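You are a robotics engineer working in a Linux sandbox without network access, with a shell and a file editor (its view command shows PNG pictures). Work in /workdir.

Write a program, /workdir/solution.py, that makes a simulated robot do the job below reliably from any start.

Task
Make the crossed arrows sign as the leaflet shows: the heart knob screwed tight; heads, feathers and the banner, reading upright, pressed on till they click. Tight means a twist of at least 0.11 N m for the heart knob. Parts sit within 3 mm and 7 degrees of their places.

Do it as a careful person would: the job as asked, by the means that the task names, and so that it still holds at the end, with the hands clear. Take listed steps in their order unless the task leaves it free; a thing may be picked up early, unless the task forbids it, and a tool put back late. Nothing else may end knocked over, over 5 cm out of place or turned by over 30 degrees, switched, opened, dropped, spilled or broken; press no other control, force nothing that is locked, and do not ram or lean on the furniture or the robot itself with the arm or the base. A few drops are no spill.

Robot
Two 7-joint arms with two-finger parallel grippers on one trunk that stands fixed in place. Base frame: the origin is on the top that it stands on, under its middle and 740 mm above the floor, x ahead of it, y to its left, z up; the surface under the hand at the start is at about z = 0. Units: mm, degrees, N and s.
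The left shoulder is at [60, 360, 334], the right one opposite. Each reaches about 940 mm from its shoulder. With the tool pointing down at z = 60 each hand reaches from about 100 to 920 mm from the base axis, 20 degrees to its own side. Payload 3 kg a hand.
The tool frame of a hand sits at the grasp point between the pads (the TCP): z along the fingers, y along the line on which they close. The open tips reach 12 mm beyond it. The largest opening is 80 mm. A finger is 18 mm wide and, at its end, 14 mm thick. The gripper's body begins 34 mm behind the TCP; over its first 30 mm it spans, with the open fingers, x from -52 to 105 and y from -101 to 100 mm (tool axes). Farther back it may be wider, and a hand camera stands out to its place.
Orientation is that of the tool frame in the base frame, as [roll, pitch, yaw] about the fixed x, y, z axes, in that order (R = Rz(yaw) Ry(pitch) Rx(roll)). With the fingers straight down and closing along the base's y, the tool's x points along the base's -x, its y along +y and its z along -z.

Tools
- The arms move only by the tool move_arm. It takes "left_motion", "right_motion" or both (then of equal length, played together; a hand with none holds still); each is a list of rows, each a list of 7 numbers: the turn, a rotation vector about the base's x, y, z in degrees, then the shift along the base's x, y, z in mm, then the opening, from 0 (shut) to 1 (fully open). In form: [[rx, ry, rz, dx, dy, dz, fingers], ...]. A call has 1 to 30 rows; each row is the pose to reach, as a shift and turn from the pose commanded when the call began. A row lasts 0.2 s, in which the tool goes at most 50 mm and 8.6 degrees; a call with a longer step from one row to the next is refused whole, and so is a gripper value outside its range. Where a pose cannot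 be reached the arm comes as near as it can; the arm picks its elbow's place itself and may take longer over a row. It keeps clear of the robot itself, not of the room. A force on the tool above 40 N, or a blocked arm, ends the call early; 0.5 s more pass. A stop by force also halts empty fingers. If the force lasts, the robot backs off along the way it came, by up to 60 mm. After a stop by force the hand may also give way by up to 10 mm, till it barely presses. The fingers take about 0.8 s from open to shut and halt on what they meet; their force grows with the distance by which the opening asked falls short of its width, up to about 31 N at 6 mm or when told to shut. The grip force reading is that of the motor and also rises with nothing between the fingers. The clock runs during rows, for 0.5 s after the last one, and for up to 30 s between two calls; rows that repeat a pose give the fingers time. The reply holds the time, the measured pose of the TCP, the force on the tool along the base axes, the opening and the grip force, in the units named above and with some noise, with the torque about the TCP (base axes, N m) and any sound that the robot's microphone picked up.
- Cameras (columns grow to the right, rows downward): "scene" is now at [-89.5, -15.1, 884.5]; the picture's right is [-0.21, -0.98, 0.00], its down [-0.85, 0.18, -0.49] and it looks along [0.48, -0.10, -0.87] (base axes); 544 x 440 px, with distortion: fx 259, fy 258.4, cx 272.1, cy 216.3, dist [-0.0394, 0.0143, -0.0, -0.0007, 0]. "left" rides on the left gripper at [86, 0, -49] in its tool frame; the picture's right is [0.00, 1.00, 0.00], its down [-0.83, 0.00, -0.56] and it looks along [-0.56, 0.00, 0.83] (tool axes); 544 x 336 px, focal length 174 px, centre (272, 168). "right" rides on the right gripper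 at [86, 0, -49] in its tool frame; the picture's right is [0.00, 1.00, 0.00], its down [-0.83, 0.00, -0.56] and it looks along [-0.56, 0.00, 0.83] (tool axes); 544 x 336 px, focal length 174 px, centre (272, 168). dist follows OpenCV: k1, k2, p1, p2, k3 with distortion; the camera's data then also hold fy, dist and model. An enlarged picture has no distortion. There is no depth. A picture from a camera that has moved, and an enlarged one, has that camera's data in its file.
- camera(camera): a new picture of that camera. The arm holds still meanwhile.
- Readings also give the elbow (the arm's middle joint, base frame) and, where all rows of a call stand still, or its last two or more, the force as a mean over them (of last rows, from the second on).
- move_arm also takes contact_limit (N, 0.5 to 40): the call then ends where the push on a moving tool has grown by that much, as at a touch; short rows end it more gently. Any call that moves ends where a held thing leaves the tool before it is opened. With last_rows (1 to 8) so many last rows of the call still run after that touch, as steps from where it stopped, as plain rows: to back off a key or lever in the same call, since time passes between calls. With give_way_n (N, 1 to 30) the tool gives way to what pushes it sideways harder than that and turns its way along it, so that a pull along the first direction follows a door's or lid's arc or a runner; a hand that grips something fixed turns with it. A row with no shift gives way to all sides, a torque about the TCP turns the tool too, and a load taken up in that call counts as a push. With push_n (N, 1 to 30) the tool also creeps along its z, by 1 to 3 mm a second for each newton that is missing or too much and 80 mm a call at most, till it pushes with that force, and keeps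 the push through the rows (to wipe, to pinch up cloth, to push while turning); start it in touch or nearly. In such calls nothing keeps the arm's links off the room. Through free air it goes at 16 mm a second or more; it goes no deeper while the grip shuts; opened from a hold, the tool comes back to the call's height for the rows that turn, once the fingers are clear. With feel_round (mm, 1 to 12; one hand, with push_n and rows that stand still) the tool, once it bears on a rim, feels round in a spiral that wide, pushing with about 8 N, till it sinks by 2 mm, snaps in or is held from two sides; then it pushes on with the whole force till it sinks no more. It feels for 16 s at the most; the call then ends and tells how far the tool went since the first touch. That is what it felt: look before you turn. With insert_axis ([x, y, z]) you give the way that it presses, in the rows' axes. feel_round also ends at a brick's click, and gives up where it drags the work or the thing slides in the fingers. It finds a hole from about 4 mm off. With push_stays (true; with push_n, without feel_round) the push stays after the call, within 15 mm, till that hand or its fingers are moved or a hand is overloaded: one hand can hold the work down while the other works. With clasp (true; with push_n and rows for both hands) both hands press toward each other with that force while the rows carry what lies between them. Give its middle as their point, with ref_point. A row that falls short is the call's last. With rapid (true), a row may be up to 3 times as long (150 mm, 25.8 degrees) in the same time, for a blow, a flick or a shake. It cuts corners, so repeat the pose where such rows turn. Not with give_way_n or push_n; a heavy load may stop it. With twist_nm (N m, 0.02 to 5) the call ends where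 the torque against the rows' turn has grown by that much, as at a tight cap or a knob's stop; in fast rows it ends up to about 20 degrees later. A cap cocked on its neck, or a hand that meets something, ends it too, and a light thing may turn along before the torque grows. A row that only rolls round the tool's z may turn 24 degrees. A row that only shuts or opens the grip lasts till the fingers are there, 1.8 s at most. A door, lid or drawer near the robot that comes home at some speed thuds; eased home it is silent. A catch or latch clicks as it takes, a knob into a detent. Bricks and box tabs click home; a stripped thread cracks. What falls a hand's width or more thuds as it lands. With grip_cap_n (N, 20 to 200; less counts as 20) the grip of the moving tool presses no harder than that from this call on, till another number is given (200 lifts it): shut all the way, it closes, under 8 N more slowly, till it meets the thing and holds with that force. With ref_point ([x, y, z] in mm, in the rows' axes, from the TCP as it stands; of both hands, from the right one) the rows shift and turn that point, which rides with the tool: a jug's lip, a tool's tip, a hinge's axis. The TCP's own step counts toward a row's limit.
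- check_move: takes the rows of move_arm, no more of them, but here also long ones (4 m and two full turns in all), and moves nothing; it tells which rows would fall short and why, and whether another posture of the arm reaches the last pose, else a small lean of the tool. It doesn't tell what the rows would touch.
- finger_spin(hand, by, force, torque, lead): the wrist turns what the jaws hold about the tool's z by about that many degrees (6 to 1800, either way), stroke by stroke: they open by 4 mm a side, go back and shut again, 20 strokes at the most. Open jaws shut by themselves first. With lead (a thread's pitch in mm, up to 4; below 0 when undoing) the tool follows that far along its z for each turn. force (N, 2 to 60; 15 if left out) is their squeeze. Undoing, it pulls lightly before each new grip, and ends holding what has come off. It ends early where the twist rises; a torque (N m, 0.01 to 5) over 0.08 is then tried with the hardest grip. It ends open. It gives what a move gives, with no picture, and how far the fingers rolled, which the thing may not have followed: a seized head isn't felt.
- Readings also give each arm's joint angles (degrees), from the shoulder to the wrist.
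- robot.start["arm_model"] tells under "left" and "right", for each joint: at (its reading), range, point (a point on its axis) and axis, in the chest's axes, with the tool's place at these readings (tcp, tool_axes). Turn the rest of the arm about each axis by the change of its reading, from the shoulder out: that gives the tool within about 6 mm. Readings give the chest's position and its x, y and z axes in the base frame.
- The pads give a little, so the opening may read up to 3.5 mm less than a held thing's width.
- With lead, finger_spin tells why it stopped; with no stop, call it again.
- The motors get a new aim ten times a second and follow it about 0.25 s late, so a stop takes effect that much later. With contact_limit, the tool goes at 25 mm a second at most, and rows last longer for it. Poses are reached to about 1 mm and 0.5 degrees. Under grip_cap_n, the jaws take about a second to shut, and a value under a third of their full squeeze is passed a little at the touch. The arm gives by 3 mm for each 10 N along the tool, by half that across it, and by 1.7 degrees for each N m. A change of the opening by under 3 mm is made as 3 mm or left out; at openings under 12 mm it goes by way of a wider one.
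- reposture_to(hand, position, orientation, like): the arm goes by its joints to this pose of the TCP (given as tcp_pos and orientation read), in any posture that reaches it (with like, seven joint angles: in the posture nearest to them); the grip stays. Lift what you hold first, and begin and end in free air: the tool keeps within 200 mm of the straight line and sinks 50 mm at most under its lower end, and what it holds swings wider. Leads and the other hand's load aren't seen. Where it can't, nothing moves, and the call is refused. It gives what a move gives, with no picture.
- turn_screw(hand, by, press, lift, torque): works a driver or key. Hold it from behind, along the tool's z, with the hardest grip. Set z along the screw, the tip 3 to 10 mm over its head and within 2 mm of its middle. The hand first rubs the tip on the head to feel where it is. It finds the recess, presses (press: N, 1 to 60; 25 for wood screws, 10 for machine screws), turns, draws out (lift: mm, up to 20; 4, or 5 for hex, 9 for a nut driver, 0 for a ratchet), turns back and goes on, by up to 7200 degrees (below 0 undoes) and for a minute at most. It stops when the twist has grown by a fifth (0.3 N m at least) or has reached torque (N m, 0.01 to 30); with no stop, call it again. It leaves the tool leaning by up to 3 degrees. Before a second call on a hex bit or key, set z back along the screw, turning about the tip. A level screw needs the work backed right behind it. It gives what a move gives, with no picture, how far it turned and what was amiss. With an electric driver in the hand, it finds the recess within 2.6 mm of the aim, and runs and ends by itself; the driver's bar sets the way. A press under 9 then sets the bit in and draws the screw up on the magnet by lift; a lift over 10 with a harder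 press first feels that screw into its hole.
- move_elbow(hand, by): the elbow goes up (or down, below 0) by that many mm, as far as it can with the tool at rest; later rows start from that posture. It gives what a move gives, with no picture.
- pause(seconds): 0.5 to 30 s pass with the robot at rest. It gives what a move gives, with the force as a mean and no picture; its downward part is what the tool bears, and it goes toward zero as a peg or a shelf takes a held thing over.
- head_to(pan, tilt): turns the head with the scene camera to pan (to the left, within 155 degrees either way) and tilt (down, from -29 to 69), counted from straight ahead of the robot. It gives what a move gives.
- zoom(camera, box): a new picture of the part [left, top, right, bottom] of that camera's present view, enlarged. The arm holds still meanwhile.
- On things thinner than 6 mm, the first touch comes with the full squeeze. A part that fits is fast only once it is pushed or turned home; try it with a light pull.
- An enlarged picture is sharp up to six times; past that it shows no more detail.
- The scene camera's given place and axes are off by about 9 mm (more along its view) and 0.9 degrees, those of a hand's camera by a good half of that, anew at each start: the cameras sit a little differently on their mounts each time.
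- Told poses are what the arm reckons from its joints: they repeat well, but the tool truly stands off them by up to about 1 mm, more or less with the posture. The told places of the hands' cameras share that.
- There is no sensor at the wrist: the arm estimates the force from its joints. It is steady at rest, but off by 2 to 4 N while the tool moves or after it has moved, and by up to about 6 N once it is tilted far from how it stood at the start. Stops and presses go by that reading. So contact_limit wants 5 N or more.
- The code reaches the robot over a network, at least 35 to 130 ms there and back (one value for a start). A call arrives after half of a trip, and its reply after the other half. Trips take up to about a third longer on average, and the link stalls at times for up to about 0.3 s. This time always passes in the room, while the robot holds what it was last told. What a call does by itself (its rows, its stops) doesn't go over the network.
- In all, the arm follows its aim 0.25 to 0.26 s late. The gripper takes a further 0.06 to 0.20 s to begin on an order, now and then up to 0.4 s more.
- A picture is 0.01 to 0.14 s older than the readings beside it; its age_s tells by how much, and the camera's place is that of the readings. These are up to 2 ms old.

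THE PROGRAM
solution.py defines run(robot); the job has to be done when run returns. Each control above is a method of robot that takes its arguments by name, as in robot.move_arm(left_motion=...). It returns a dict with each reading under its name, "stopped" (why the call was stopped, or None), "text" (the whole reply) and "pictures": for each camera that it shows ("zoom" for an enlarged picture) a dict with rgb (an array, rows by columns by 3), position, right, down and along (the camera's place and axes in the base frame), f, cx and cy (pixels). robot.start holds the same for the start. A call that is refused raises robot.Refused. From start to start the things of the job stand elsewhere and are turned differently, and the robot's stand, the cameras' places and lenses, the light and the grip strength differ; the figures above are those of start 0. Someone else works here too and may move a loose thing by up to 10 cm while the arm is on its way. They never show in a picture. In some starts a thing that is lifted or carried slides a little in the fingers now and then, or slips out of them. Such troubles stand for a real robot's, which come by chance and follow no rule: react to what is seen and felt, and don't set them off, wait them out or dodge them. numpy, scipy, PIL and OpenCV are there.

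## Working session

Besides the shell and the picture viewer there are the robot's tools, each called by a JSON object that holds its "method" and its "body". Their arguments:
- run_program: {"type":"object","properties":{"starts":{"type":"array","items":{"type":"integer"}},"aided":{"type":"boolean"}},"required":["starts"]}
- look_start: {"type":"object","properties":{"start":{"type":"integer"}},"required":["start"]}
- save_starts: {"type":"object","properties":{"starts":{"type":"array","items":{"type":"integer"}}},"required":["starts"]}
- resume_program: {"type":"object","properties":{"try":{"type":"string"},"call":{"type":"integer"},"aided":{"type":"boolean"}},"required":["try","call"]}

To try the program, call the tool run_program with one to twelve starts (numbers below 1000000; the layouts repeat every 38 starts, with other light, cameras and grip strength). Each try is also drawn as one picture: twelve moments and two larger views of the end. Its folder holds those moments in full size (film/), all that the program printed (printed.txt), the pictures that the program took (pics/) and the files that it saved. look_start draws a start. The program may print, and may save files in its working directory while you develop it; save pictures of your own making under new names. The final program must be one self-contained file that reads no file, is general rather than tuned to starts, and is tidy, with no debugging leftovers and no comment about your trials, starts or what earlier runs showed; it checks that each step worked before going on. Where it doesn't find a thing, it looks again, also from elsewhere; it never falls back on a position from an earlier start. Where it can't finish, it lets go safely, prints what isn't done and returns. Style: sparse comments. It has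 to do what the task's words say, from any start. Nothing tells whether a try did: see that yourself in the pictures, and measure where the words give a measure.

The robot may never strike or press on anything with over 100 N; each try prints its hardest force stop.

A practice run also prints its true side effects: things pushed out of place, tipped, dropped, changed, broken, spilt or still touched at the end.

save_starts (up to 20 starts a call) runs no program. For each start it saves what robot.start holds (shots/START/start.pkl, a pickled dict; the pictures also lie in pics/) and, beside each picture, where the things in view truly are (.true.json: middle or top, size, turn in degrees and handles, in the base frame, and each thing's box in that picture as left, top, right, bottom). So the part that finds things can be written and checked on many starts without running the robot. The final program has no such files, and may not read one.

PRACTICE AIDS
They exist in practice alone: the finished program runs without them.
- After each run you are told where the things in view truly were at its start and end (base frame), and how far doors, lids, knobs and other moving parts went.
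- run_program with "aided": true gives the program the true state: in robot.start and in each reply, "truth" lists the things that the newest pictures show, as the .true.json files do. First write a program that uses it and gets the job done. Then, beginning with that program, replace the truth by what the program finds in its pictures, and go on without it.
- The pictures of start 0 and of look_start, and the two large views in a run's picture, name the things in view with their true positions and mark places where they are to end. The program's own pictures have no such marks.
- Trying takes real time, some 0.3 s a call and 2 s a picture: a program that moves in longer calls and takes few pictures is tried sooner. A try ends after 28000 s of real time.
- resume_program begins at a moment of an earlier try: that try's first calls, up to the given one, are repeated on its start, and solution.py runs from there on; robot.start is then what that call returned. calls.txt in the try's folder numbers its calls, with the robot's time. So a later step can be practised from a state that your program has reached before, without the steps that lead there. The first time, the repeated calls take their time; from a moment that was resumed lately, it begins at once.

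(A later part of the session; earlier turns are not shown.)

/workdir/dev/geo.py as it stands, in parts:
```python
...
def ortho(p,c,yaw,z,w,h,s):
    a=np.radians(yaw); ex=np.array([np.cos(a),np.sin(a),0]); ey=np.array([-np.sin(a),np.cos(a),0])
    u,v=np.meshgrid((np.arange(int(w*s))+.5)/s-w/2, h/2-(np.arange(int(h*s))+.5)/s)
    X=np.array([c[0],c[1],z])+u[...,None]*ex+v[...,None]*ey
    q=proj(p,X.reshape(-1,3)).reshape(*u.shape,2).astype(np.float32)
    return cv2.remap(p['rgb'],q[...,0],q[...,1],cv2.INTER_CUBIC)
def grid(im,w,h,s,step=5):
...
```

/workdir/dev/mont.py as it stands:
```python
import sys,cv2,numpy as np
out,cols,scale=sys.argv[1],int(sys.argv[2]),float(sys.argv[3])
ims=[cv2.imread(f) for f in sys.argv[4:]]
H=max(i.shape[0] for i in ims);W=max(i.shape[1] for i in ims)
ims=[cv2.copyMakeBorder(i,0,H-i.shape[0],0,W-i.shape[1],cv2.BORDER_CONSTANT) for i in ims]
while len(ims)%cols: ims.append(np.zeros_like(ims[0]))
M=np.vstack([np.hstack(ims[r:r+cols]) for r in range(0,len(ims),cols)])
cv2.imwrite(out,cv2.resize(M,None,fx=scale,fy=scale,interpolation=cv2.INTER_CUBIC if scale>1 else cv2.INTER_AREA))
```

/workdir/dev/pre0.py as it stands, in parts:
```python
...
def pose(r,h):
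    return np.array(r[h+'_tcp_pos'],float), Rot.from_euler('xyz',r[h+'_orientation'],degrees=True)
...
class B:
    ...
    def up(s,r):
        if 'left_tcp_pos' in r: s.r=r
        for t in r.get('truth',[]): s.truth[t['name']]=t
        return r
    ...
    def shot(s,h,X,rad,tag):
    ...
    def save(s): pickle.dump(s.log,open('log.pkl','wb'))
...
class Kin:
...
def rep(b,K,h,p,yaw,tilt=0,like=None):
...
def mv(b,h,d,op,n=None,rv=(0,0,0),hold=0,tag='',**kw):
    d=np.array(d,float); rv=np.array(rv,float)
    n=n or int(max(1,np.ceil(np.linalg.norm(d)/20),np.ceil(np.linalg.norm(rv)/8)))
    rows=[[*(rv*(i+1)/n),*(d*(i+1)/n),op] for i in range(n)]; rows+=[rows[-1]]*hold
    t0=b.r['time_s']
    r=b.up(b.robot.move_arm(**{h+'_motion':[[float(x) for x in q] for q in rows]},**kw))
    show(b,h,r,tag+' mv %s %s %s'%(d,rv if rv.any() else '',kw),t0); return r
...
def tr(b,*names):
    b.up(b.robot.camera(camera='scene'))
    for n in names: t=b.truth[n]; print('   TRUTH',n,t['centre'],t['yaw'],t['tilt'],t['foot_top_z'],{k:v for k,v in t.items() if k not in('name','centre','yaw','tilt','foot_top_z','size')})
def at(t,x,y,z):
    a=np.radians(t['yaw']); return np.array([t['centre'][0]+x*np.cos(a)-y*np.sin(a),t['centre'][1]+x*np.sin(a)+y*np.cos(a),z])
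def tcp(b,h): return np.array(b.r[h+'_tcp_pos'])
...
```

{"method": "resume_program", "body": {"try": "runs/009_start0", "call": 102, "aided": true}}

```text
start 0: the program ran to its end; ended at 299 s after 97 calls; force stops 1, the hardest at 40 N; side effects: ca knob is still touched; picture: runs/012_start0/film.png
truly, at the start (base frame, mm): round sign middle [332.0, -38.0, 21.0], turned -87.0 degrees; white arrow shaft middle [290.0, 140.0, 12.0], turned -166.0 degrees; brown arrow shaft middle [332.0, -218.0, 12.0], turned 2.0 degrees; white arrow head middle [196.0, -312.0, 5.0], turned -54.0 degrees; white arrow feather middle [543.0, 300.0, 5.0], turned -99.0 degrees; brown arrow head middle [256.0, 288.0, 5.0], turned 144.0 degrees; brown arrow feather middle [325.0, -429.0, 5.0], turned 17.0 degrees; heart knob middle [628.0, -403.0, 13.0], turned -134.0 degrees; word banner middle [343.0, -339.0, 5.0], turned 26.0 degrees; leaflet middle [628.0, -63.0, 133.0], turned -90.0 degrees; light switch rocker middle [734.0, -500.0, 453.0], turned to 7.0 degrees (shut -7.0, open 7.0)
truly, at the end (base frame, mm): round sign middle [328.0, -38.0, 21.0], turned -86.0 degrees; white arrow shaft middle [328.0, -38.0, 29.0], turned -41.0 degrees; brown arrow shaft middle [328.0, -38.0, 29.0], turned 49.0 degrees; white arrow head middle [196.0, -312.0, 5.0], turned -54.0 degrees; white arrow feather middle [543.0, 300.0, 5.0], turned -99.0 degrees; brown arrow head middle [256.0, 288.0, 5.0], turned 144.0 degrees; heart knob middle [328.0, -36.0, 45.0], turned 167.0 degrees; word banner middle [343.0, -339.0, 5.0], turned 26.0 degrees; red short wedge block middle [421.0, 383.0, 9.0], turned -3.0 degrees; pink slim slant block middle [283.0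, 381.0, 9.0], turned 4.0 degrees; leaflet middle [628.0, -63.0, 133.0], turned -90.0 degrees; pink long wedge block middle [428.0, 456.0, 9.0], turned 4.0 degrees; red square block middle [283.0, 454.0, 9.0], turned -178.0 degrees; white square block middle [428.0, 527.0, 9.0], turned -176.0 degrees; teal wide slant block middle [283.0, 527.0, 9.0], turned -176.0 degrees
truly, parts that move: light switch rocker turns from -7 (shut) to 7 (open) degrees: 7 at the start, 7 to 7 on the way, 7 at the end
F [-0.8, -4.8, 24.7] M [-0.39, 0.52, 0.8] w 43.2 30.8 dt 1.8  {}
   T [('heart knob', [328.0, -36.0, 45.0], -175.0, 0), ('round sign', [328.0, -38.0, 21.0], -85.0, 0)] [93.7, 20.5, -35.2, 149.6, 41.4, 17.7, 67.0]
TURN mv [0. 0. 0.] [ 0.  0. -4.] {'push_n': 25, 'ref_point': [3.566086512520332, 3.3605099293441443, -6.000769315822033e-16]} | [325.0, -40.8, 52.7] [180.0, 0.0, 128.9] F [-1.1, -4.0, 23.5] M [0.31, -0.19, 0.82] w 43.5 31.0 dt 1.9  {}
   T [('heart knob', [328.0, -36.0, 45.0], -178.0, 0), ('round sign', [328.0, -38.0, 21.0], -85.0, 0)] [94.5, 20.7, -35.8, 149.4, 42.1, 18.0, 70.9]
TURN mv [0. 0. 0.] [ 0.  0. -4.] {'push_n': 25, 'ref_point': [3.8133914277775034, 3.0770189824817553, 6.000769315822031e-16]} | [325.0, -40.2, 52.8] [180.0, 0.0, 125.4] F [0.0, -3.9, 27.4] M [-0.39, 0.45, 0.71] w 43.5 31.5 dt 1.8  {}
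   T [('heart knob', [329.0, -36.0, 45.0], 179.0, 0), ('round sign', [329.0, -38.0, 21.0], -85.0, 0)] [95.1, 20.9, -36.4, 149.3, 42.7, 18.2, 74.0]
TURN mv [0. 0. 0.] [ 0.  0. -4.] {'push_n': 25, 'ref_point': [3.9941261990699157, 2.838477744479127, 6.000769315822031e-16]} | [324.8, -39.9, 52.8] [-180.0, -0.1, 121.5] F [3.0, -1.9, 24.0] M [0.09, 0.36, 0.94] w 43.8 30.3 dt 1.8  {}
   T [('heart knob', [328.0, -36.0, 45.0], 176.0, 0), ('round sign', [328.0, -38.0, 21.0], -86.0, 0)] [95.7, 21.1, -36.8, 149.2, 43.5, 18.4, 77.3]
TURN mv [0. 0. 0.] [ 0.  0. -4.] {'push_n': 25, 'ref_point': [4.177936805335053, 2.5602429671081492, -5.997914838407059e-16]} | [324.9, -39.7, 52.7] [180.0, -0.2, 117.7] F [-0.2, -4.4, 28.6] M [-0.2, 0.77, 1.0] w 43.8 31.1 dt 1.8  {}
   T [('heart knob', [329.0, -36.0, 45.0], 173.0, 0), ('round sign', [328.0, -38.0, 21.0], -86.0, 0)] [96.3, 21.3, -37.3, 149.1, 44.2, 18.6, 80.6]
TURN mv [0. 0. 0.] [ 0.  0. -4.] {'push_n': 25, 'ref_point': [4.338428766196638, 2.2777260240506356, 5.981977066471523e-16]} | [324.7, -39.5, 52.7] [180.0, -0.3, 113.9] F [3.7, -1.0, 27.0] M [-0.17, 0.7, 0.94] w 44.0 31.5 dt 1.9  {}
   T [('heart knob', [328.0, -36.0, 45.0], 169.0, 0), ('round sign', [328.0, -38.0, 21.0], -86.0, 0)] [96.8, 21.4, -37.6, 149.0, 45.0, 18.7, 83.7]
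TURN mv [0. 0. 0.] [ 0.  0. -4.] {'push_n': 25, 'ref_point': [4.479844380647893, 1.9851937752213256, 6.013852610342596e-16]} | [324.6, -39.2, 52.6] [-179.8, -0.3, 109.8] F [0.5, -3.5, 24.0] M [-0.1, 0.62, 1.08] w 44.2 30.8 dt 1.8  {}
   T [('heart knob', [328.0, -36.0, 45.0], 167.0, 0), ('round sign', [328.0, -38.0, 21.0], -86.0, 0)] [97.5, 21.7, -38.3, 148.8, 45.5, 19.3, 87.5]
```

```bash
cd /workdir; D=$(ls -d runs/* | tail -1); echo $D; grep -E '^TURN|^   T|lost' $D/printed.txt | sed "s/mv [^|]*|//; s/'heart knob', //; s/'round sign', //; s/\] \[[^]]*\]$//; s/; the comm[^{]*//; s/\.0,/,/g" | paste - - | cut -c1-260 | tail -24
```

```text
runs/012_start0
TURN  [326.8, -34.7, 57.9] [179.9, -0.1, -163.5] F [-3.9, -4.2, 11.9] M [-0.17, -0.05, 0.1] w 42.5 31.1 dt 3.0  {}	   T [([330, -40, 48.0], 63, 0), ([328, -39, 21.0], -87, 0)
TURN  [333.7, -37.7, 57.7] [179.8, -0.1, 106.6] F [-2.9, -1.4, 8.2] M [-0.02, -0.05, -0.02] w 42.5 31.1 dt 3.1  {}	   T [([328, -40, 47.0], -27, 0), ([328, -39, 21.0], -87, 0)
TURN  [329.7, -44.3, 57.6] [-179.6, -0.1, -163.1] F [-3.2, -1.4, 9.5] M [-0.15, 0.08, 0.05] w 42.5 31.2 dt 3.4  {}	   T [([326, -38, 47.0], -117, 0), ([328, -39, 21.0], -87, 0)
TURN  [323.6, -40.8, 57.5] [-179.7, -0.1, 106.6] F [-2.4, -4.2, 10.7] M [0.09, 0.06, 0.11] w 42.5 30.5 dt 3.2  {}	   T [([329, -38, 47.0], 153, 0), ([328, -39, 21.0], -87, 0)
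TURN  [326.5, -34.7, 56.5] [-180, 0, -163.3] F [-4.4, -3.1, 11.0] M [-0.07, 0.03, 0.06] w 42.5 31.0 dt 3.4  {}	   T [([330, -40, 47.0], 63, 0), ([328, -39, 21.0], -87, 0)
TURN  [333.2, -37.5, 56.4] [180, 0, 106.7] F [0.2, -0.1, 9.6] M [-0.16, 0.2, 0.09] w 42.5 31.0 dt 3.0  {}	   T [([327, -40, 46.0], -27, 0), ([328, -39, 21.0], -87, 0)
TURN  [329.2, -44.6, 55.9] [-179.8, 0, -163.1] F [-4.7, -3, 11.8] M [-0.15, -0.05, -0.03] w 42.5 30.9 dt 3.0  {}	   T [([326, -38, 46.0], -117, 0), ([328, -39, 21.0], -87, 0)
TURN  [323.3, -40.6, 55.8] [-179.9, 0.1, 106.8] F [-0.7, -0.3, 9.1] M [-0.14, 0.25, 0.08] w 42.5 31.0 dt 4.2  {}	   T [([328, -38, 46.0], 153, 0), ([328, -39, 21.0], -87, 0)
TURN  [326.6, -34.9, 55.9] [179.8, 0, -163.1] F [-5.5, -0.9, 12.9] M [-0.19, -0.09, -0.11] w 42.5 30.5 dt 3.0  {}	   T [([330, -40, 46.0], 64, 0), ([328, -39, 21.0], -87, 0)
TURN  [333.2, -37.5, 55.7] [179.6, -0.1, 106.8] F [-0.6, 1.8, 7.9] M [-0.26, 0.02, 0.05] w 42.5 30.5 dt 3.0  {}	   T [([327, -40, 45.0], -27, 0), ([328, -39, 21.0], -87, 0)
TURN  [328.3, -44.6, 55.5] [-179.7, 0.1, -163.1] F [-4.2, -2.5, 10.6] M [0.15, 0.02, 0.05] w 42.5 31.3 dt 3.8  {}	   T [([326, -38, 45.0], -116, 0), ([328, -39, 21.0], -87, 0)
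TURN  [324.8, -43.9, 55.4] [180, 0.1, 155.1] F [2.3, -2.6, 1.0] M [-0.2, 0.49, -0.04] w 42.5 31.2 dt 2.1 stopped in row 7 (right hand): the torque grew by the amount asked{}	   T [([327, -38, 45.0], -158, 0), ([328, -39, 21.0], -85, 0)
TURN  [325, -43.1, 52.6] [-180, 0, 152.0] F [0.1, 0.3, -0.1] M [-0.02, 0.11, 0.09] w 43.0 30.7 dt 1.8 stopped in row 6 (right hand): the force on the tool passed its limit at 40 N (the readings are from after the {}	   T [([327, -38, 45.0], -158, 0), ([328, -3
TURN  [325, -42.4, 52.6] [-180, 0, 148.8] F [-3.6, -3.7, 24.6] M [0.27, 0.1, 0.62] w 43.0 30.7 dt 1.8  {}	   T [([328, -37, 45.0], -161, 0), ([328, -38, 21.0], -85, 0)
TURN  [324.9, -42.1, 52.6] [180, 0, 144.9] F [-2.2, -1.9, 21.5] M [0.18, 0.18, 0.53] w 43.0 30.6 dt 1.8  {}	   T [([328, -37, 45.0], -165, 0), ([328, -38, 21.0], -85, 0)
TURN  [325, -41.6, 52.7] [180, 0, 140.7] F [-1.7, -4.2, 26.8] M [-0.05, 0.35, 0.65] w 43.0 31.4 dt 1.9  {}	   T [([328, -37, 45.0], -168, 0), ([328, -38, 21.0], -85, 0)
TURN  [324.9, -41.4, 52.7] [180, 0, 137.2] F [-2.1, -6.5, 23.4] M [0.25, 0.3, 0.89] w 43.0 31.6 dt 1.8  {}	   T [([328, -37, 45.0], -172, 0), ([328, -38, 21.0], -85, 0)
TURN  [324.9, -41.2, 52.6] [-180, 0, 133.3] F [-0.8, -4.8, 24.7] M [-0.39, 0.52, 0.8] w 43.2 30.8 dt 1.8  {}	   T [([328, -36, 45.0], -175, 0), ([328, -38, 21.0], -85, 0)
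TURN  [325, -40.8, 52.7] [180, 0, 128.9] F [-1.1, -4, 23.5] M [0.31, -0.19, 0.82] w 43.5 31.0 dt 1.9  {}	   T [([328, -36, 45.0], -178, 0), ([328, -38, 21.0], -85, 0)
TURN  [325, -40.2, 52.8] [180, 0, 125.4] F [0, -3.9, 27.4] M [-0.39, 0.45, 0.71] w 43.5 31.5 dt 1.8  {}	   T [([329, -36, 45.0], 179, 0), ([329, -38, 21.0], -85, 0)
TURN  [324.8, -39.9, 52.8] [-180, -0.1, 121.5] F [3, -1.9, 24.0] M [0.09, 0.36, 0.94] w 43.8 30.3 dt 1.8  {}	   T [([328, -36, 45.0], 176, 0), ([328, -38, 21.0], -86, 0)
TURN  [324.9, -39.7, 52.7] [180, -0.2, 117.7] F [-0.2, -4.4, 28.6] M [-0.2, 0.77, 1.0] w 43.8 31.1 dt 1.8  {}	   T [([329, -36, 45.0], 173, 0), ([328, -38, 21.0], -86, 0)
TURN  [324.7, -39.5, 52.7] [180, -0.3, 113.9] F [3.7, -1, 27.0] M [-0.17, 0.7, 0.94] w 44.0 31.5 dt 1.9  {}	   T [([328, -36, 45.0], 169, 0), ([328, -38, 21.0], -86, 0)
TURN  [324.6, -39.2, 52.6] [-179.8, -0.3, 109.8] F [0.5, -3.5, 24.0] M [-0.1, 0.62, 1.08] w 44.2 30.8 dt 1.8  {}	   T [([328, -36, 45.0], 167, 0), ([328, -38, 21.0], -86, 0)
```

```bash
cd /workdir
cat > dev/m3.py <<'E'
from geo import *
L=pickle.load(open('runs/005_start0/log.pkl','rb'))
g=lambda im:(255*(im/255.)**.8).astype(np.uint8)
A=[grid(g(ortho(L[7]['zoom'],(332,-38),-87,18,250,250,3.2)),250,250,3.2,10),grid(g(ortho(L[8]['zoom'],(332,-38),-87,18,100,100,8)),100,100,8)]
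cv2.imwrite('dev/v.png',np.hstack(A)[:,:,::-1])
E
python3 dev/m3.py; tail -1 runs/012_start0/calls.txt
```

```text
199 298.9 s move_arm
```

View /workdir/dev/v.png

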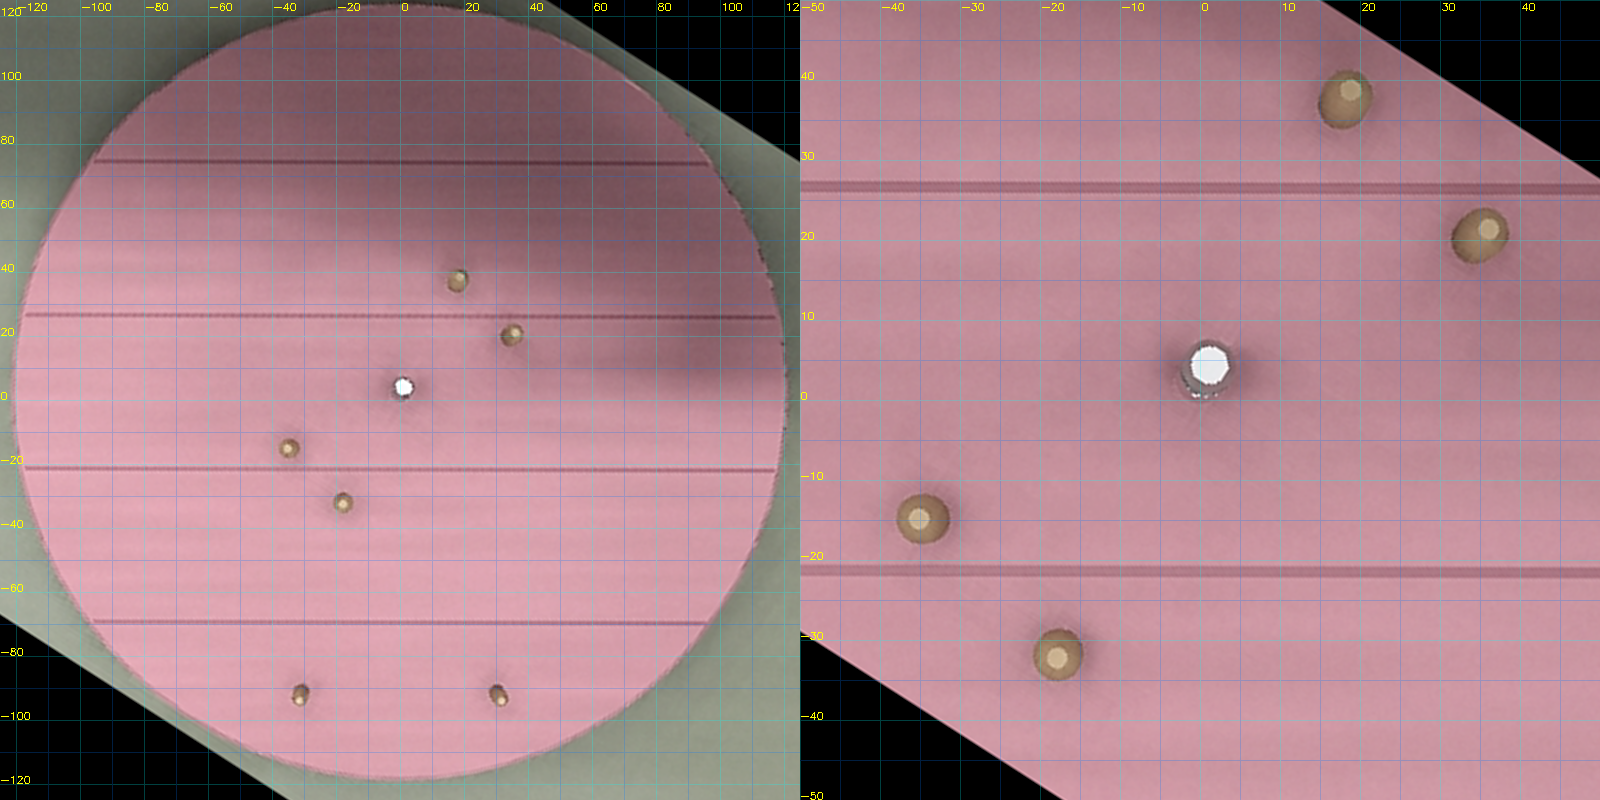

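```bash
cd /workdir; cat dev/pre0.py > solution.py; python3 - <<'E' >> solution.py
import pickle
st=pickle.load(open('shots/0/start.pkl','rb'))
print('ST=',{k:st[k] for k in ('arm_model','chest position')})
E
cat >> solution.py <<'E'
def run(robot):
    np.set_printoptions(precision=1,suppress=True,linewidth=150)
    h='right'; K={h:Kin(h,ST) for h in ('left','right')}
    b=B(robot); b.up(robot.pause(seconds=.5))
    def T(*ns): print('   T',[(n[:11],b.truth[n]['centre'],b.truth[n]['yaw'],b.truth[n]['tilt'],b.truth[n]['foot_top_z']) for n in ns])
    def ref():
        R=pose(b.r,h)[1]; return [float(x) for x in R.apply([0,4.9,0])]
    for j in range(6):
        mv(b,h,[0,0,0],0,rv=(0,0,5),n=3,hold=3,push_n=12,ref_point=ref(),tag='UNDO'); T('heart knob','round sign')
    for j in range(4):
        mv(b,h,[0,0,0],0,rv=(0,0,-6),n=3,hold=3,push_n=12,ref_point=ref(),tag='REDO'); T('heart knob','round sign')
    mv(b,h,[0,0,4],.8); mv(b,h,[0,0,60],.8)
    rep(b,K,h,[400,-300,200],0)
    tr(b,'round sign')
    b.truth.setdefault('brown arrow feather',dict(centre=[325,-429,5],yaw=17))
    for h,name,gx,off,r0,z in (('right','word banner',0,0,(0,-94),18),('right','brown arrow feather',0,135,(-87,0),32),('left','brown arrow head',-22,135,(96.5,0),32)):
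        t=dict(b.truth[name]); sg=b.truth['round sign']
        fl=180 if name=='brown arrow head' else 0
        if h=='left': rep(b,K,'right',[400,-400,250],0)
        rep(b,K,h,at(t,gx,0,120),t['yaw']+fl); rep(b,K,h,at(t,gx,0,50),t['yaw']+fl)
        b.shot(h,at(t,0,0,10),40,'hover '+name)
        mv(b,h,[0,0,14-tcp(b,h)[2]],.8,hold=1); mv(b,h,[0,0,0],0,tag='close'); mv(b,h,[0,0,80],0)
        b.shot(h,tcp(b,h)-[0,0,8],35,'lift '+name)
        tt=dict(centre=sg['centre'],yaw=sg['yaw']+off)
        rep(b,K,h,at(tt,r0[0]+gx,r0[1],110),tt['yaw']+fl); rep(b,K,h,at(tt,r0[0]+gx,r0[1],z+50),tt['yaw']+fl)
        b.shot(h,at(tt,r0[0],r0[1],z+20),55,'over '+name); T(name,'round sign')
        mv(b,h,[0,0,-22],0)
        b.shot(h,at(tt,r0[0],r0[1],z+10),45,'near '+name)
        r=mv(b,h,[0,0,-16],0,n=16,contact_limit=5,tag='touch'); T(name,'round sign')
        for f in (5,8,12,16,20,25):
            r=mv(b,h,[0,0,0],0,hold=5,push_n=f,tag='push'); T(name,'round sign')
            if 'click' in r['text']: print([l for l in r['text'].split('\n') if 'click' in l]); break
        b.shot(h,at(tt,r0[0],r0[1],z+5),45,'in '+name)
        mv(b,h,[0,0,6],0,n=6,tag='pull'); T(name,'round sign')
        mv(b,h,[0,0,0],.75); mv(b,h,[0,0,50],.75)
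        b.shot(h,at(tt,r0[0],r0[1],z+5),45,'after '+name); T(name,'round sign')
        mv(b,h,[0,0,60],1)
    b.save()
E
```

```text
(no output)
```

{"method": "resume_program", "body": {"try": "runs/012_start0", "call": 198, "aided": true}}

```text
start 0: the program crashed; ended at 374 s after 62 calls; force stops 1, the hardest at 40 N; side effects: ca brown feather is still touched; picture: runs/013_start0/film.png
truly, at the start (base frame, mm): round sign middle [332.0, -38.0, 21.0], turned -87.0 degrees; white arrow shaft middle [290.0, 140.0, 12.0], turned -166.0 degrees; brown arrow shaft middle [332.0, -218.0, 12.0], turned 2.0 degrees; white arrow head middle [196.0, -312.0, 5.0], turned -54.0 degrees; white arrow feather middle [543.0, 300.0, 5.0], turned -99.0 degrees; brown arrow head middle [256.0, 288.0, 5.0], turned 144.0 degrees; brown arrow feather middle [325.0, -429.0, 5.0], turned 17.0 degrees; heart knob middle [628.0, -403.0, 13.0], turned -134.0 degrees; word banner middle [343.0, -339.0, 5.0], turned 26.0 degrees; leaflet middle [628.0, -63.0, 133.0], turned -90.0 degrees; light switch rocker middle [734.0, -500.0, 453.0], turned to 7.0 degrees (shut -7.0, open 7.0)
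truly, at the end (base frame, mm): round sign middle [329.0, -40.0, 21.0], turned -82.0 degrees; white arrow shaft middle [329.0, -41.0, 29.0], turned -37.0 degrees; brown arrow shaft middle [329.0, -41.0, 29.0], turned 53.0 degrees; white arrow head middle [196.0, -312.0, 5.0], turned -54.0 degrees; white arrow feather middle [543.0, 300.0, 5.0], turned -99.0 degrees; brown arrow head middle [256.0, 288.0, 5.0], turned 144.0 degrees; brown arrow feather middle [325.0, -429.0, 63.0], turned 17.0 degrees; heart knob middle [329.0, -39.0, 45.0], turned 174.0 degrees; word banner middle [233.0, -53.0, 30.0], turned -82.0 degrees; red short wedge block middle [421.0, 383.0, 9.0], turned -3.0 degrees; pink slim slant block middle [283.0, 381.0, 9.0], turned 4.0 degrees; pink long wedge block middle [428.0, 456.0, 9.0], turned 4.0 degrees; red square block middle [283.0, 454.0, 9.0], turned -178.0 degrees; white square block middle [428.0, 527.0, 9.0], turned -176.0 degrees; teal wide slant block middle [283.0, 527.0, 9.0], turned -176.0 degrees; leaflet middle [628.0, -63.0, 133.0], turned -90.0 degrees
truly, parts that move: light switch rocker turns from -7 (shut) to 7 (open) degrees: 7 at the start, 7 to 7 on the way, 7 at the end
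0, -40.0, 21.0], -82.0, 0, [0.0, 41.0])]
 mv [0. 0. 0.]  {} | [235.8, -52.5, 40.8] [-179.8, 0.0, 97.9] F [-0.2, 1.2, -0.1] M [-0.24, 0.03, 0.1] w 60.2 0.1 dt 1.2  {}
 mv [ 0.  0. 50.]  {} | [236.3, -53.2, 90.4] [-179.7, -0.1, 97.9] F [0.8, -0.4, -0.5] M [0.05, 0.07, 0.01] w 60.2 0.0 dt 1.2  {}
   T [('word banner', [233.0, -53.0, 30.0], -82.0, 32, [18.0, 41.0]), ('round sign', [329.0, -40.0, 21.0], -82.0, 0, [0.0, 41.0])]
 mv [ 0.  0. 60.]  {} | [236.3, -52.9, 150.0] [-179.7, 0.0, 97.9] F [-0.4, 0.0, -1.2] M [0.04, -0.17, 0.04] w 80.0 0.2 dt 2.0  {}
REP right [ 325. -429.  120.] 17.0 -> [-63.8, -34.1, 69.7, 173.9, 61.8, 36.5, -71.1] [324.8, -428.6, 120.0] [-179.9, 0.1, -163.1] dt 5.0 None
REP right [ 325. -429.   50.] 17.0 -> [2.9, 5.8, -5.2, 173.6, 41.0, 0.7, -60.3] [325.1, -428.8, 50.2] [-179.9, 0.1, -162.9] dt 3.0 None
 mv [  0.    0.  -36.2]  {} | [325.1, -429.4, 14.1] [-179.9, 0.1, -162.9] F [-0.7, -0.4, 0.4] M [-0.05, -0.1, 0.1] w 64.0 0.1 dt 1.5  {}
close mv [0. 0. 0.]  {} | [325.0, -429.3, 14.2] [-179.9, 0.1, -162.9] F [-0.4, -0.3, -0.2] M [-0.06, -0.08, 0.1] w 43.2 31.2 dt 1.7  {}
 mv [ 0.  0. 80.]  {} | [324.9, -429.2, 93.9] [-180.0, 0.0, -163.0] F [-0.5, -0.6, -1.4] M [0.09, 0.14, -0.01] w 43.2 30.3 dt 2.0  {}
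REFUSED [ 276.6 -109.5  110. ] 53.0 [ 13.3  -8.   40.5 168.1  16.3  18.6 -15. ] it found no way there; nothing moved
REFUSED [ 276.6 -109.5   82. ] 53.0 [ 29.    0.7  19.8 167.9  -1.2  11.5  -3. ] it found no way there; nothing moved
   T [('brown arrow', [325.0, -429.0, 85.0], 17.0, 0, [80.0, 90.0]), ('round sign', [329.0, -40.0, 21.0], -82.0, 0, [0.0, 41.0])]
 mv [  0.   0. -22.]  {} | [324.8, -429.1, 71.3] [-179.9, 0.1, -162.9] F [1.5, -0.4, -0.2] M [-0.01, 0.24, 0.03] w 43.2 30.6 dt 1.9  {}
Traceback (most recent call last):
  File "solution.py", line 156, in run
    b.shot(h,at(tt,r0[0],r0[1],z+10),45,'near '+name)
    ~~~~~~^^^^^^^^^^^^^^^^^^^^^^^^^^^^^^^^^^^^^^^^^^^
  File "solution.py", line 34, in shot
    z=s.up(s.robot.zoom(camera=h,box=box))
           ~~~~~~~~~~~~^^^^^^^^^^^^^^^^^^
Refused: 578 is not a number from 0 to 544
```

```bash
cd /workdir; D=$(ls -d runs/* | tail -1); echo $D; grep -vE '^REP|^ mv' $D/printed.txt | sed "s/, 'ref_point[^|]*|/|/; s/mv \[[^]]*\]//; s/; the comm[^{]*//; s/\.0\([],]\)/\1/g; s/('round sign', //" | cut -c1-200 | head -70;  Z=($(ls $D/pics/*zoom.png | tail -18)); python3 dev/mont.py dev/v.png 6 .5 ${Z[@]}
```

```text
runs/013_start0
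UNDO  [0. 0. 5.] {'push_n': 12| [323.6, -39.1, 52.9] [-179.9, -0.3, 116.5] F [-1.1, 4.4, 11.9] M [-0.06, 0.06, -0.21] w 43.5 30.7 dt 1.8  {}
   T [('heart knob', [328, -36, 45], 169, 0, [32, 58]), [328, -38, 21], -86, 0, [0, 41])]
UNDO  [0. 0. 5.] {'push_n': 12| [323.3, -39.7, 52.4] [-179.7, -0.1, 121.1] F [0.1, 1.6, 10.6] M [0.26, -0.05, -0.25] w 43.0 30.8 dt 1.8  {}
   T [('heart knob', [329, -38, 45], 170, 0, [32, 58]), [328, -39, 21], -85, 0, [0, 41])]
UNDO  [0. 0. 5.] {'push_n': 12| [324.1, -40.6, 52.7] [-179.7, 0.1, 125.7] F [-2.8, 1, 11.5] M [-0.17, 0.28, -0.45] w 43.0 31.6 dt 1.9  {}
   T [('heart knob', [329, -38, 45], 171, 0, [32, 58]), [329, -39, 21], -84, 0, [0, 41])]
UNDO  [0. 0. 5.] {'push_n': 12| [324.3, -40.9, 52.7] [-179.7, -0.2, 130.8] F [-3.1, 0.1, 11.2] M [-0.37, 0.34, -0.56] w 43.0 31.2 dt 1.8  {}
   T [('heart knob', [329, -38, 45], 175, 0, [32, 58]), [329, -39, 21], -81, 0, [0, 41])]
UNDO  [0. 0. 5.] {'push_n': 12| [324.8, -41.5, 52.4] [-179.8, -0.1, 135.3] F [-2.4, -0.6, 13.2] M [-0.41, 0.21, -0.68] w 43.2 31.3 dt 1.8  {}
   T [('heart knob', [330, -38, 45], 178, 0, [32, 58]), [330, -40, 21], -79, 0, [0, 41])]
UNDO  [0. 0. 5.] {'push_n': 12| [325.1, -41.7, 52.4] [180, -0.1, 140.7] F [-2.8, -0.3, 11.8] M [-0.22, 0.13, -0.72] w 43.5 31.0 dt 1.8  {}
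   T [('heart knob', [330, -38, 45], -178, 0, [32, 58]), [330, -40, 21], -76, 0, [0, 41])]
REDO  [ 0.  0. -6.] {'push_n': 12| [325.3, -42.2, 52.5] [-179.9, 0.3, 136.5] F [2.6, 2.1, 9.4] M [-0.24, 0.17, 0.37] w 43.0 30.5 dt 1.9  {}
   T [('heart knob', [330, -38, 45], -178, 0, [32, 58]), [330, -40, 21], -76, 0, [0, 41])]
REDO  [ 0.  0. -6.] {'push_n': 12| [324.3, -41.3, 52.6] [-179.9, 0.2, 130.9] F [2.1, -1.2, 13.3] M [-0.45, 0.37, 0.55] w 43.0 31.0 dt 1.8  {}
   T [('heart knob', [329, -38, 45], -180, 0, [32, 58]), [329, -40, 21], -77, 0, [0, 41])]
REDO  [ 0.  0. -6.] {'push_n': 12| [324.3, -40.4, 52.7] [180, -0.1, 125.1] F [-1.2, -2.1, 10.2] M [0.33, -0.47, 0.66] w 43.2 30.9 dt 1.8  {}
   T [('heart knob', [330, -38, 45], 178, 0, [32, 58]), [330, -40, 21], -78, 0, [0, 41])]
REDO  [ 0.  0. -6.] {'push_n': 12| [323.8, -39.8, 52.6] [180, -0.3, 119] F [0.7, -0.9, 13.1] M [-0.25, 0.4, 0.67] w 43.5 31.1 dt 1.8  {}
   T [('heart knob', [329, -38, 45], 174, 0, [32, 58]), [329, -40, 21], -82, 0, [0, 41])]
   TRUTH round sign [329, -40, 21] -82.0 0 [0, 41] {}
close   {} | [342.6, -338.8, 13.9] [-179.9, 0.1, -153.9] F [-0.1, -0.4, -0.3] M [-0.1, 0.08, -0.04] w 27.2 30.8 dt 1.4  {}
REFUSED [235.9 -53.1  68. ] -82.0 [131.3  16.9 -58.6 159.5  52.3  18.3 105. ] it found no way there; nothing moved
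   T [('word banner', [236, -53, 101], -82, 0, [96, 106]), [329, -40, 21], -82, 0, [0, 41])]
touch   {'contact_limit': 5} | [235.7, -53.4, 72.2] [-179.8, 0, 97.9] F [0.5, -0.8, 0.5] M [-0.06, 0.02, 0.21] w 27.2 31.3 dt 4.1  {}
   T [('word banner', [235, -53, 63], -82, 0, [58, 68]), [329, -40, 21], -82, 0, [0, 41])]
push   {'push_n': 5} | [235.8, -53.3, 64] [-179.8, 0, 97.9] F [-0.5, 0.8, 0.7] M [-0.1, -0.04, 0.22] w 27.2 30.9 dt 1.8  {}
   T [('word banner', [235, -53, 55], -82, 0, [50, 60]), [329, -40, 21], -82, 0, [0, 41])]
push   {'push_n': 8} | [236.3, -53.5, 55] [-179.8, 0, 97.9] F [0.6, -0.3, -0.1] M [-0.06, 0.05, 0.11] w 27.2 31.1 dt 1.8  {}
   T [('word banner', [236, -53, 46], -82, 0, [41, 51]), [329, -40, 21], -82, 0, [0, 41])]
push   {'push_n': 12} | [235.7, -52.9, 41.2] [-179.8, 0, 97.9] F [-3.1, -0.9, 15.7] M [-0.42, 0, 0.07] w 27.2 31.2 dt 1.8  {}
   T [('word banner', [235, -53, 32], -82, 0, [27, 37]), [329, -40, 21], -82, 0, [0, 41])]
push   {'push_n': 16} | [235.8, -52.9, 41.1] [-179.8, -0.1, 97.9] F [-2.9, -1.1, 15.1] M [-0.39, 0.01, -0.01] w 27.2 30.7 dt 1.9  {}
   T [('word banner', [235, -53, 32], -82, 0, [27, 37]), [329, -40, 21], -82, 0, [0, 41])]
push   {'push_n': 20} | [235.8, -52.8, 41.1] [-179.8, -0.1, 97.9] F [-3.4, -1.8, 18.9] M [-0.34, 0, 0] w 27.2 30.5 dt 1.8  {}
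   T [('word banner', [235, -53, 32], -82, 0, [27, 37]), [329, -40, 21], -82, 0, [0, 41])]
push   {'push_n': 25} | [235.8, -52.7, 40.8] [-179.9, -0.1, 97.9] F [-4.4, -2.2, 26.2] M [-0.3, 0, 0.09] w 27.2 31.2 dt 1.8  {}
   T [('word banner', [235, -53, 32], -82, 1, [27, 37]), [329, -40, 21], -82, 0, [0, 41])]
pull   {} | [235.8, -52.5, 40.8] [-179.8, 0, 97.9] F [-0.2, 1.2, 0.1] M [-0.24, 0.03, 0.1] w 27.2 31.1 dt 2.2  {}
   T [('word banner', [235, -53, 32], -82, 1, [27, 37]), [329, -40, 21], -82, 0, [0, 41])]
   T [('word banner', [233, -53, 30], -82, 32, [18, 41]), [329, -40, 21], -82, 0, [0, 41])]
close   {} | [325, -429.3, 14.2] [-179.9, 0.1, -162.9] F [-0.4, -0.3, -0.2] M [-0.06, -0.08, 0.1] w 43.2 31.2 dt 1.7  {}
REFUSED [ 276.6 -109.5  110. ] 53.0 [ 13.3  -8.   40.5 168.1  16.3  18.6 -15. ] it found no way there; nothing moved
REFUSED [ 276.6 -109.5   82. ] 53.0 [ 29.    0.7  19.8 167.9  -1.2  11.5  -3. ] it found no way there; nothing moved
   T [('brown arrow', [325, -429, 85], 17, 0, [80, 90]), [329, -40, 21], -82, 0, [0, 41])]
Traceback (most recent call last):
  File "solution.py", line 156, in run
    b.shot(h,at(tt,r0[0],r0[1],z+10),45,'near '+name)
    ~~~~~~^^^^^^^^^^^^^^^^^^^^^^^^^^^^^^^^^^^^^^^^^^^
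  File "solution.py", line 34, in shot
    z=s.up(s.robot.zoom(camera=h,box=box))
           ~~~~~~~~~~~~^^^^^^^^^^^^^^^^^^
Refused: 578 is not a number from 0 to 544
```

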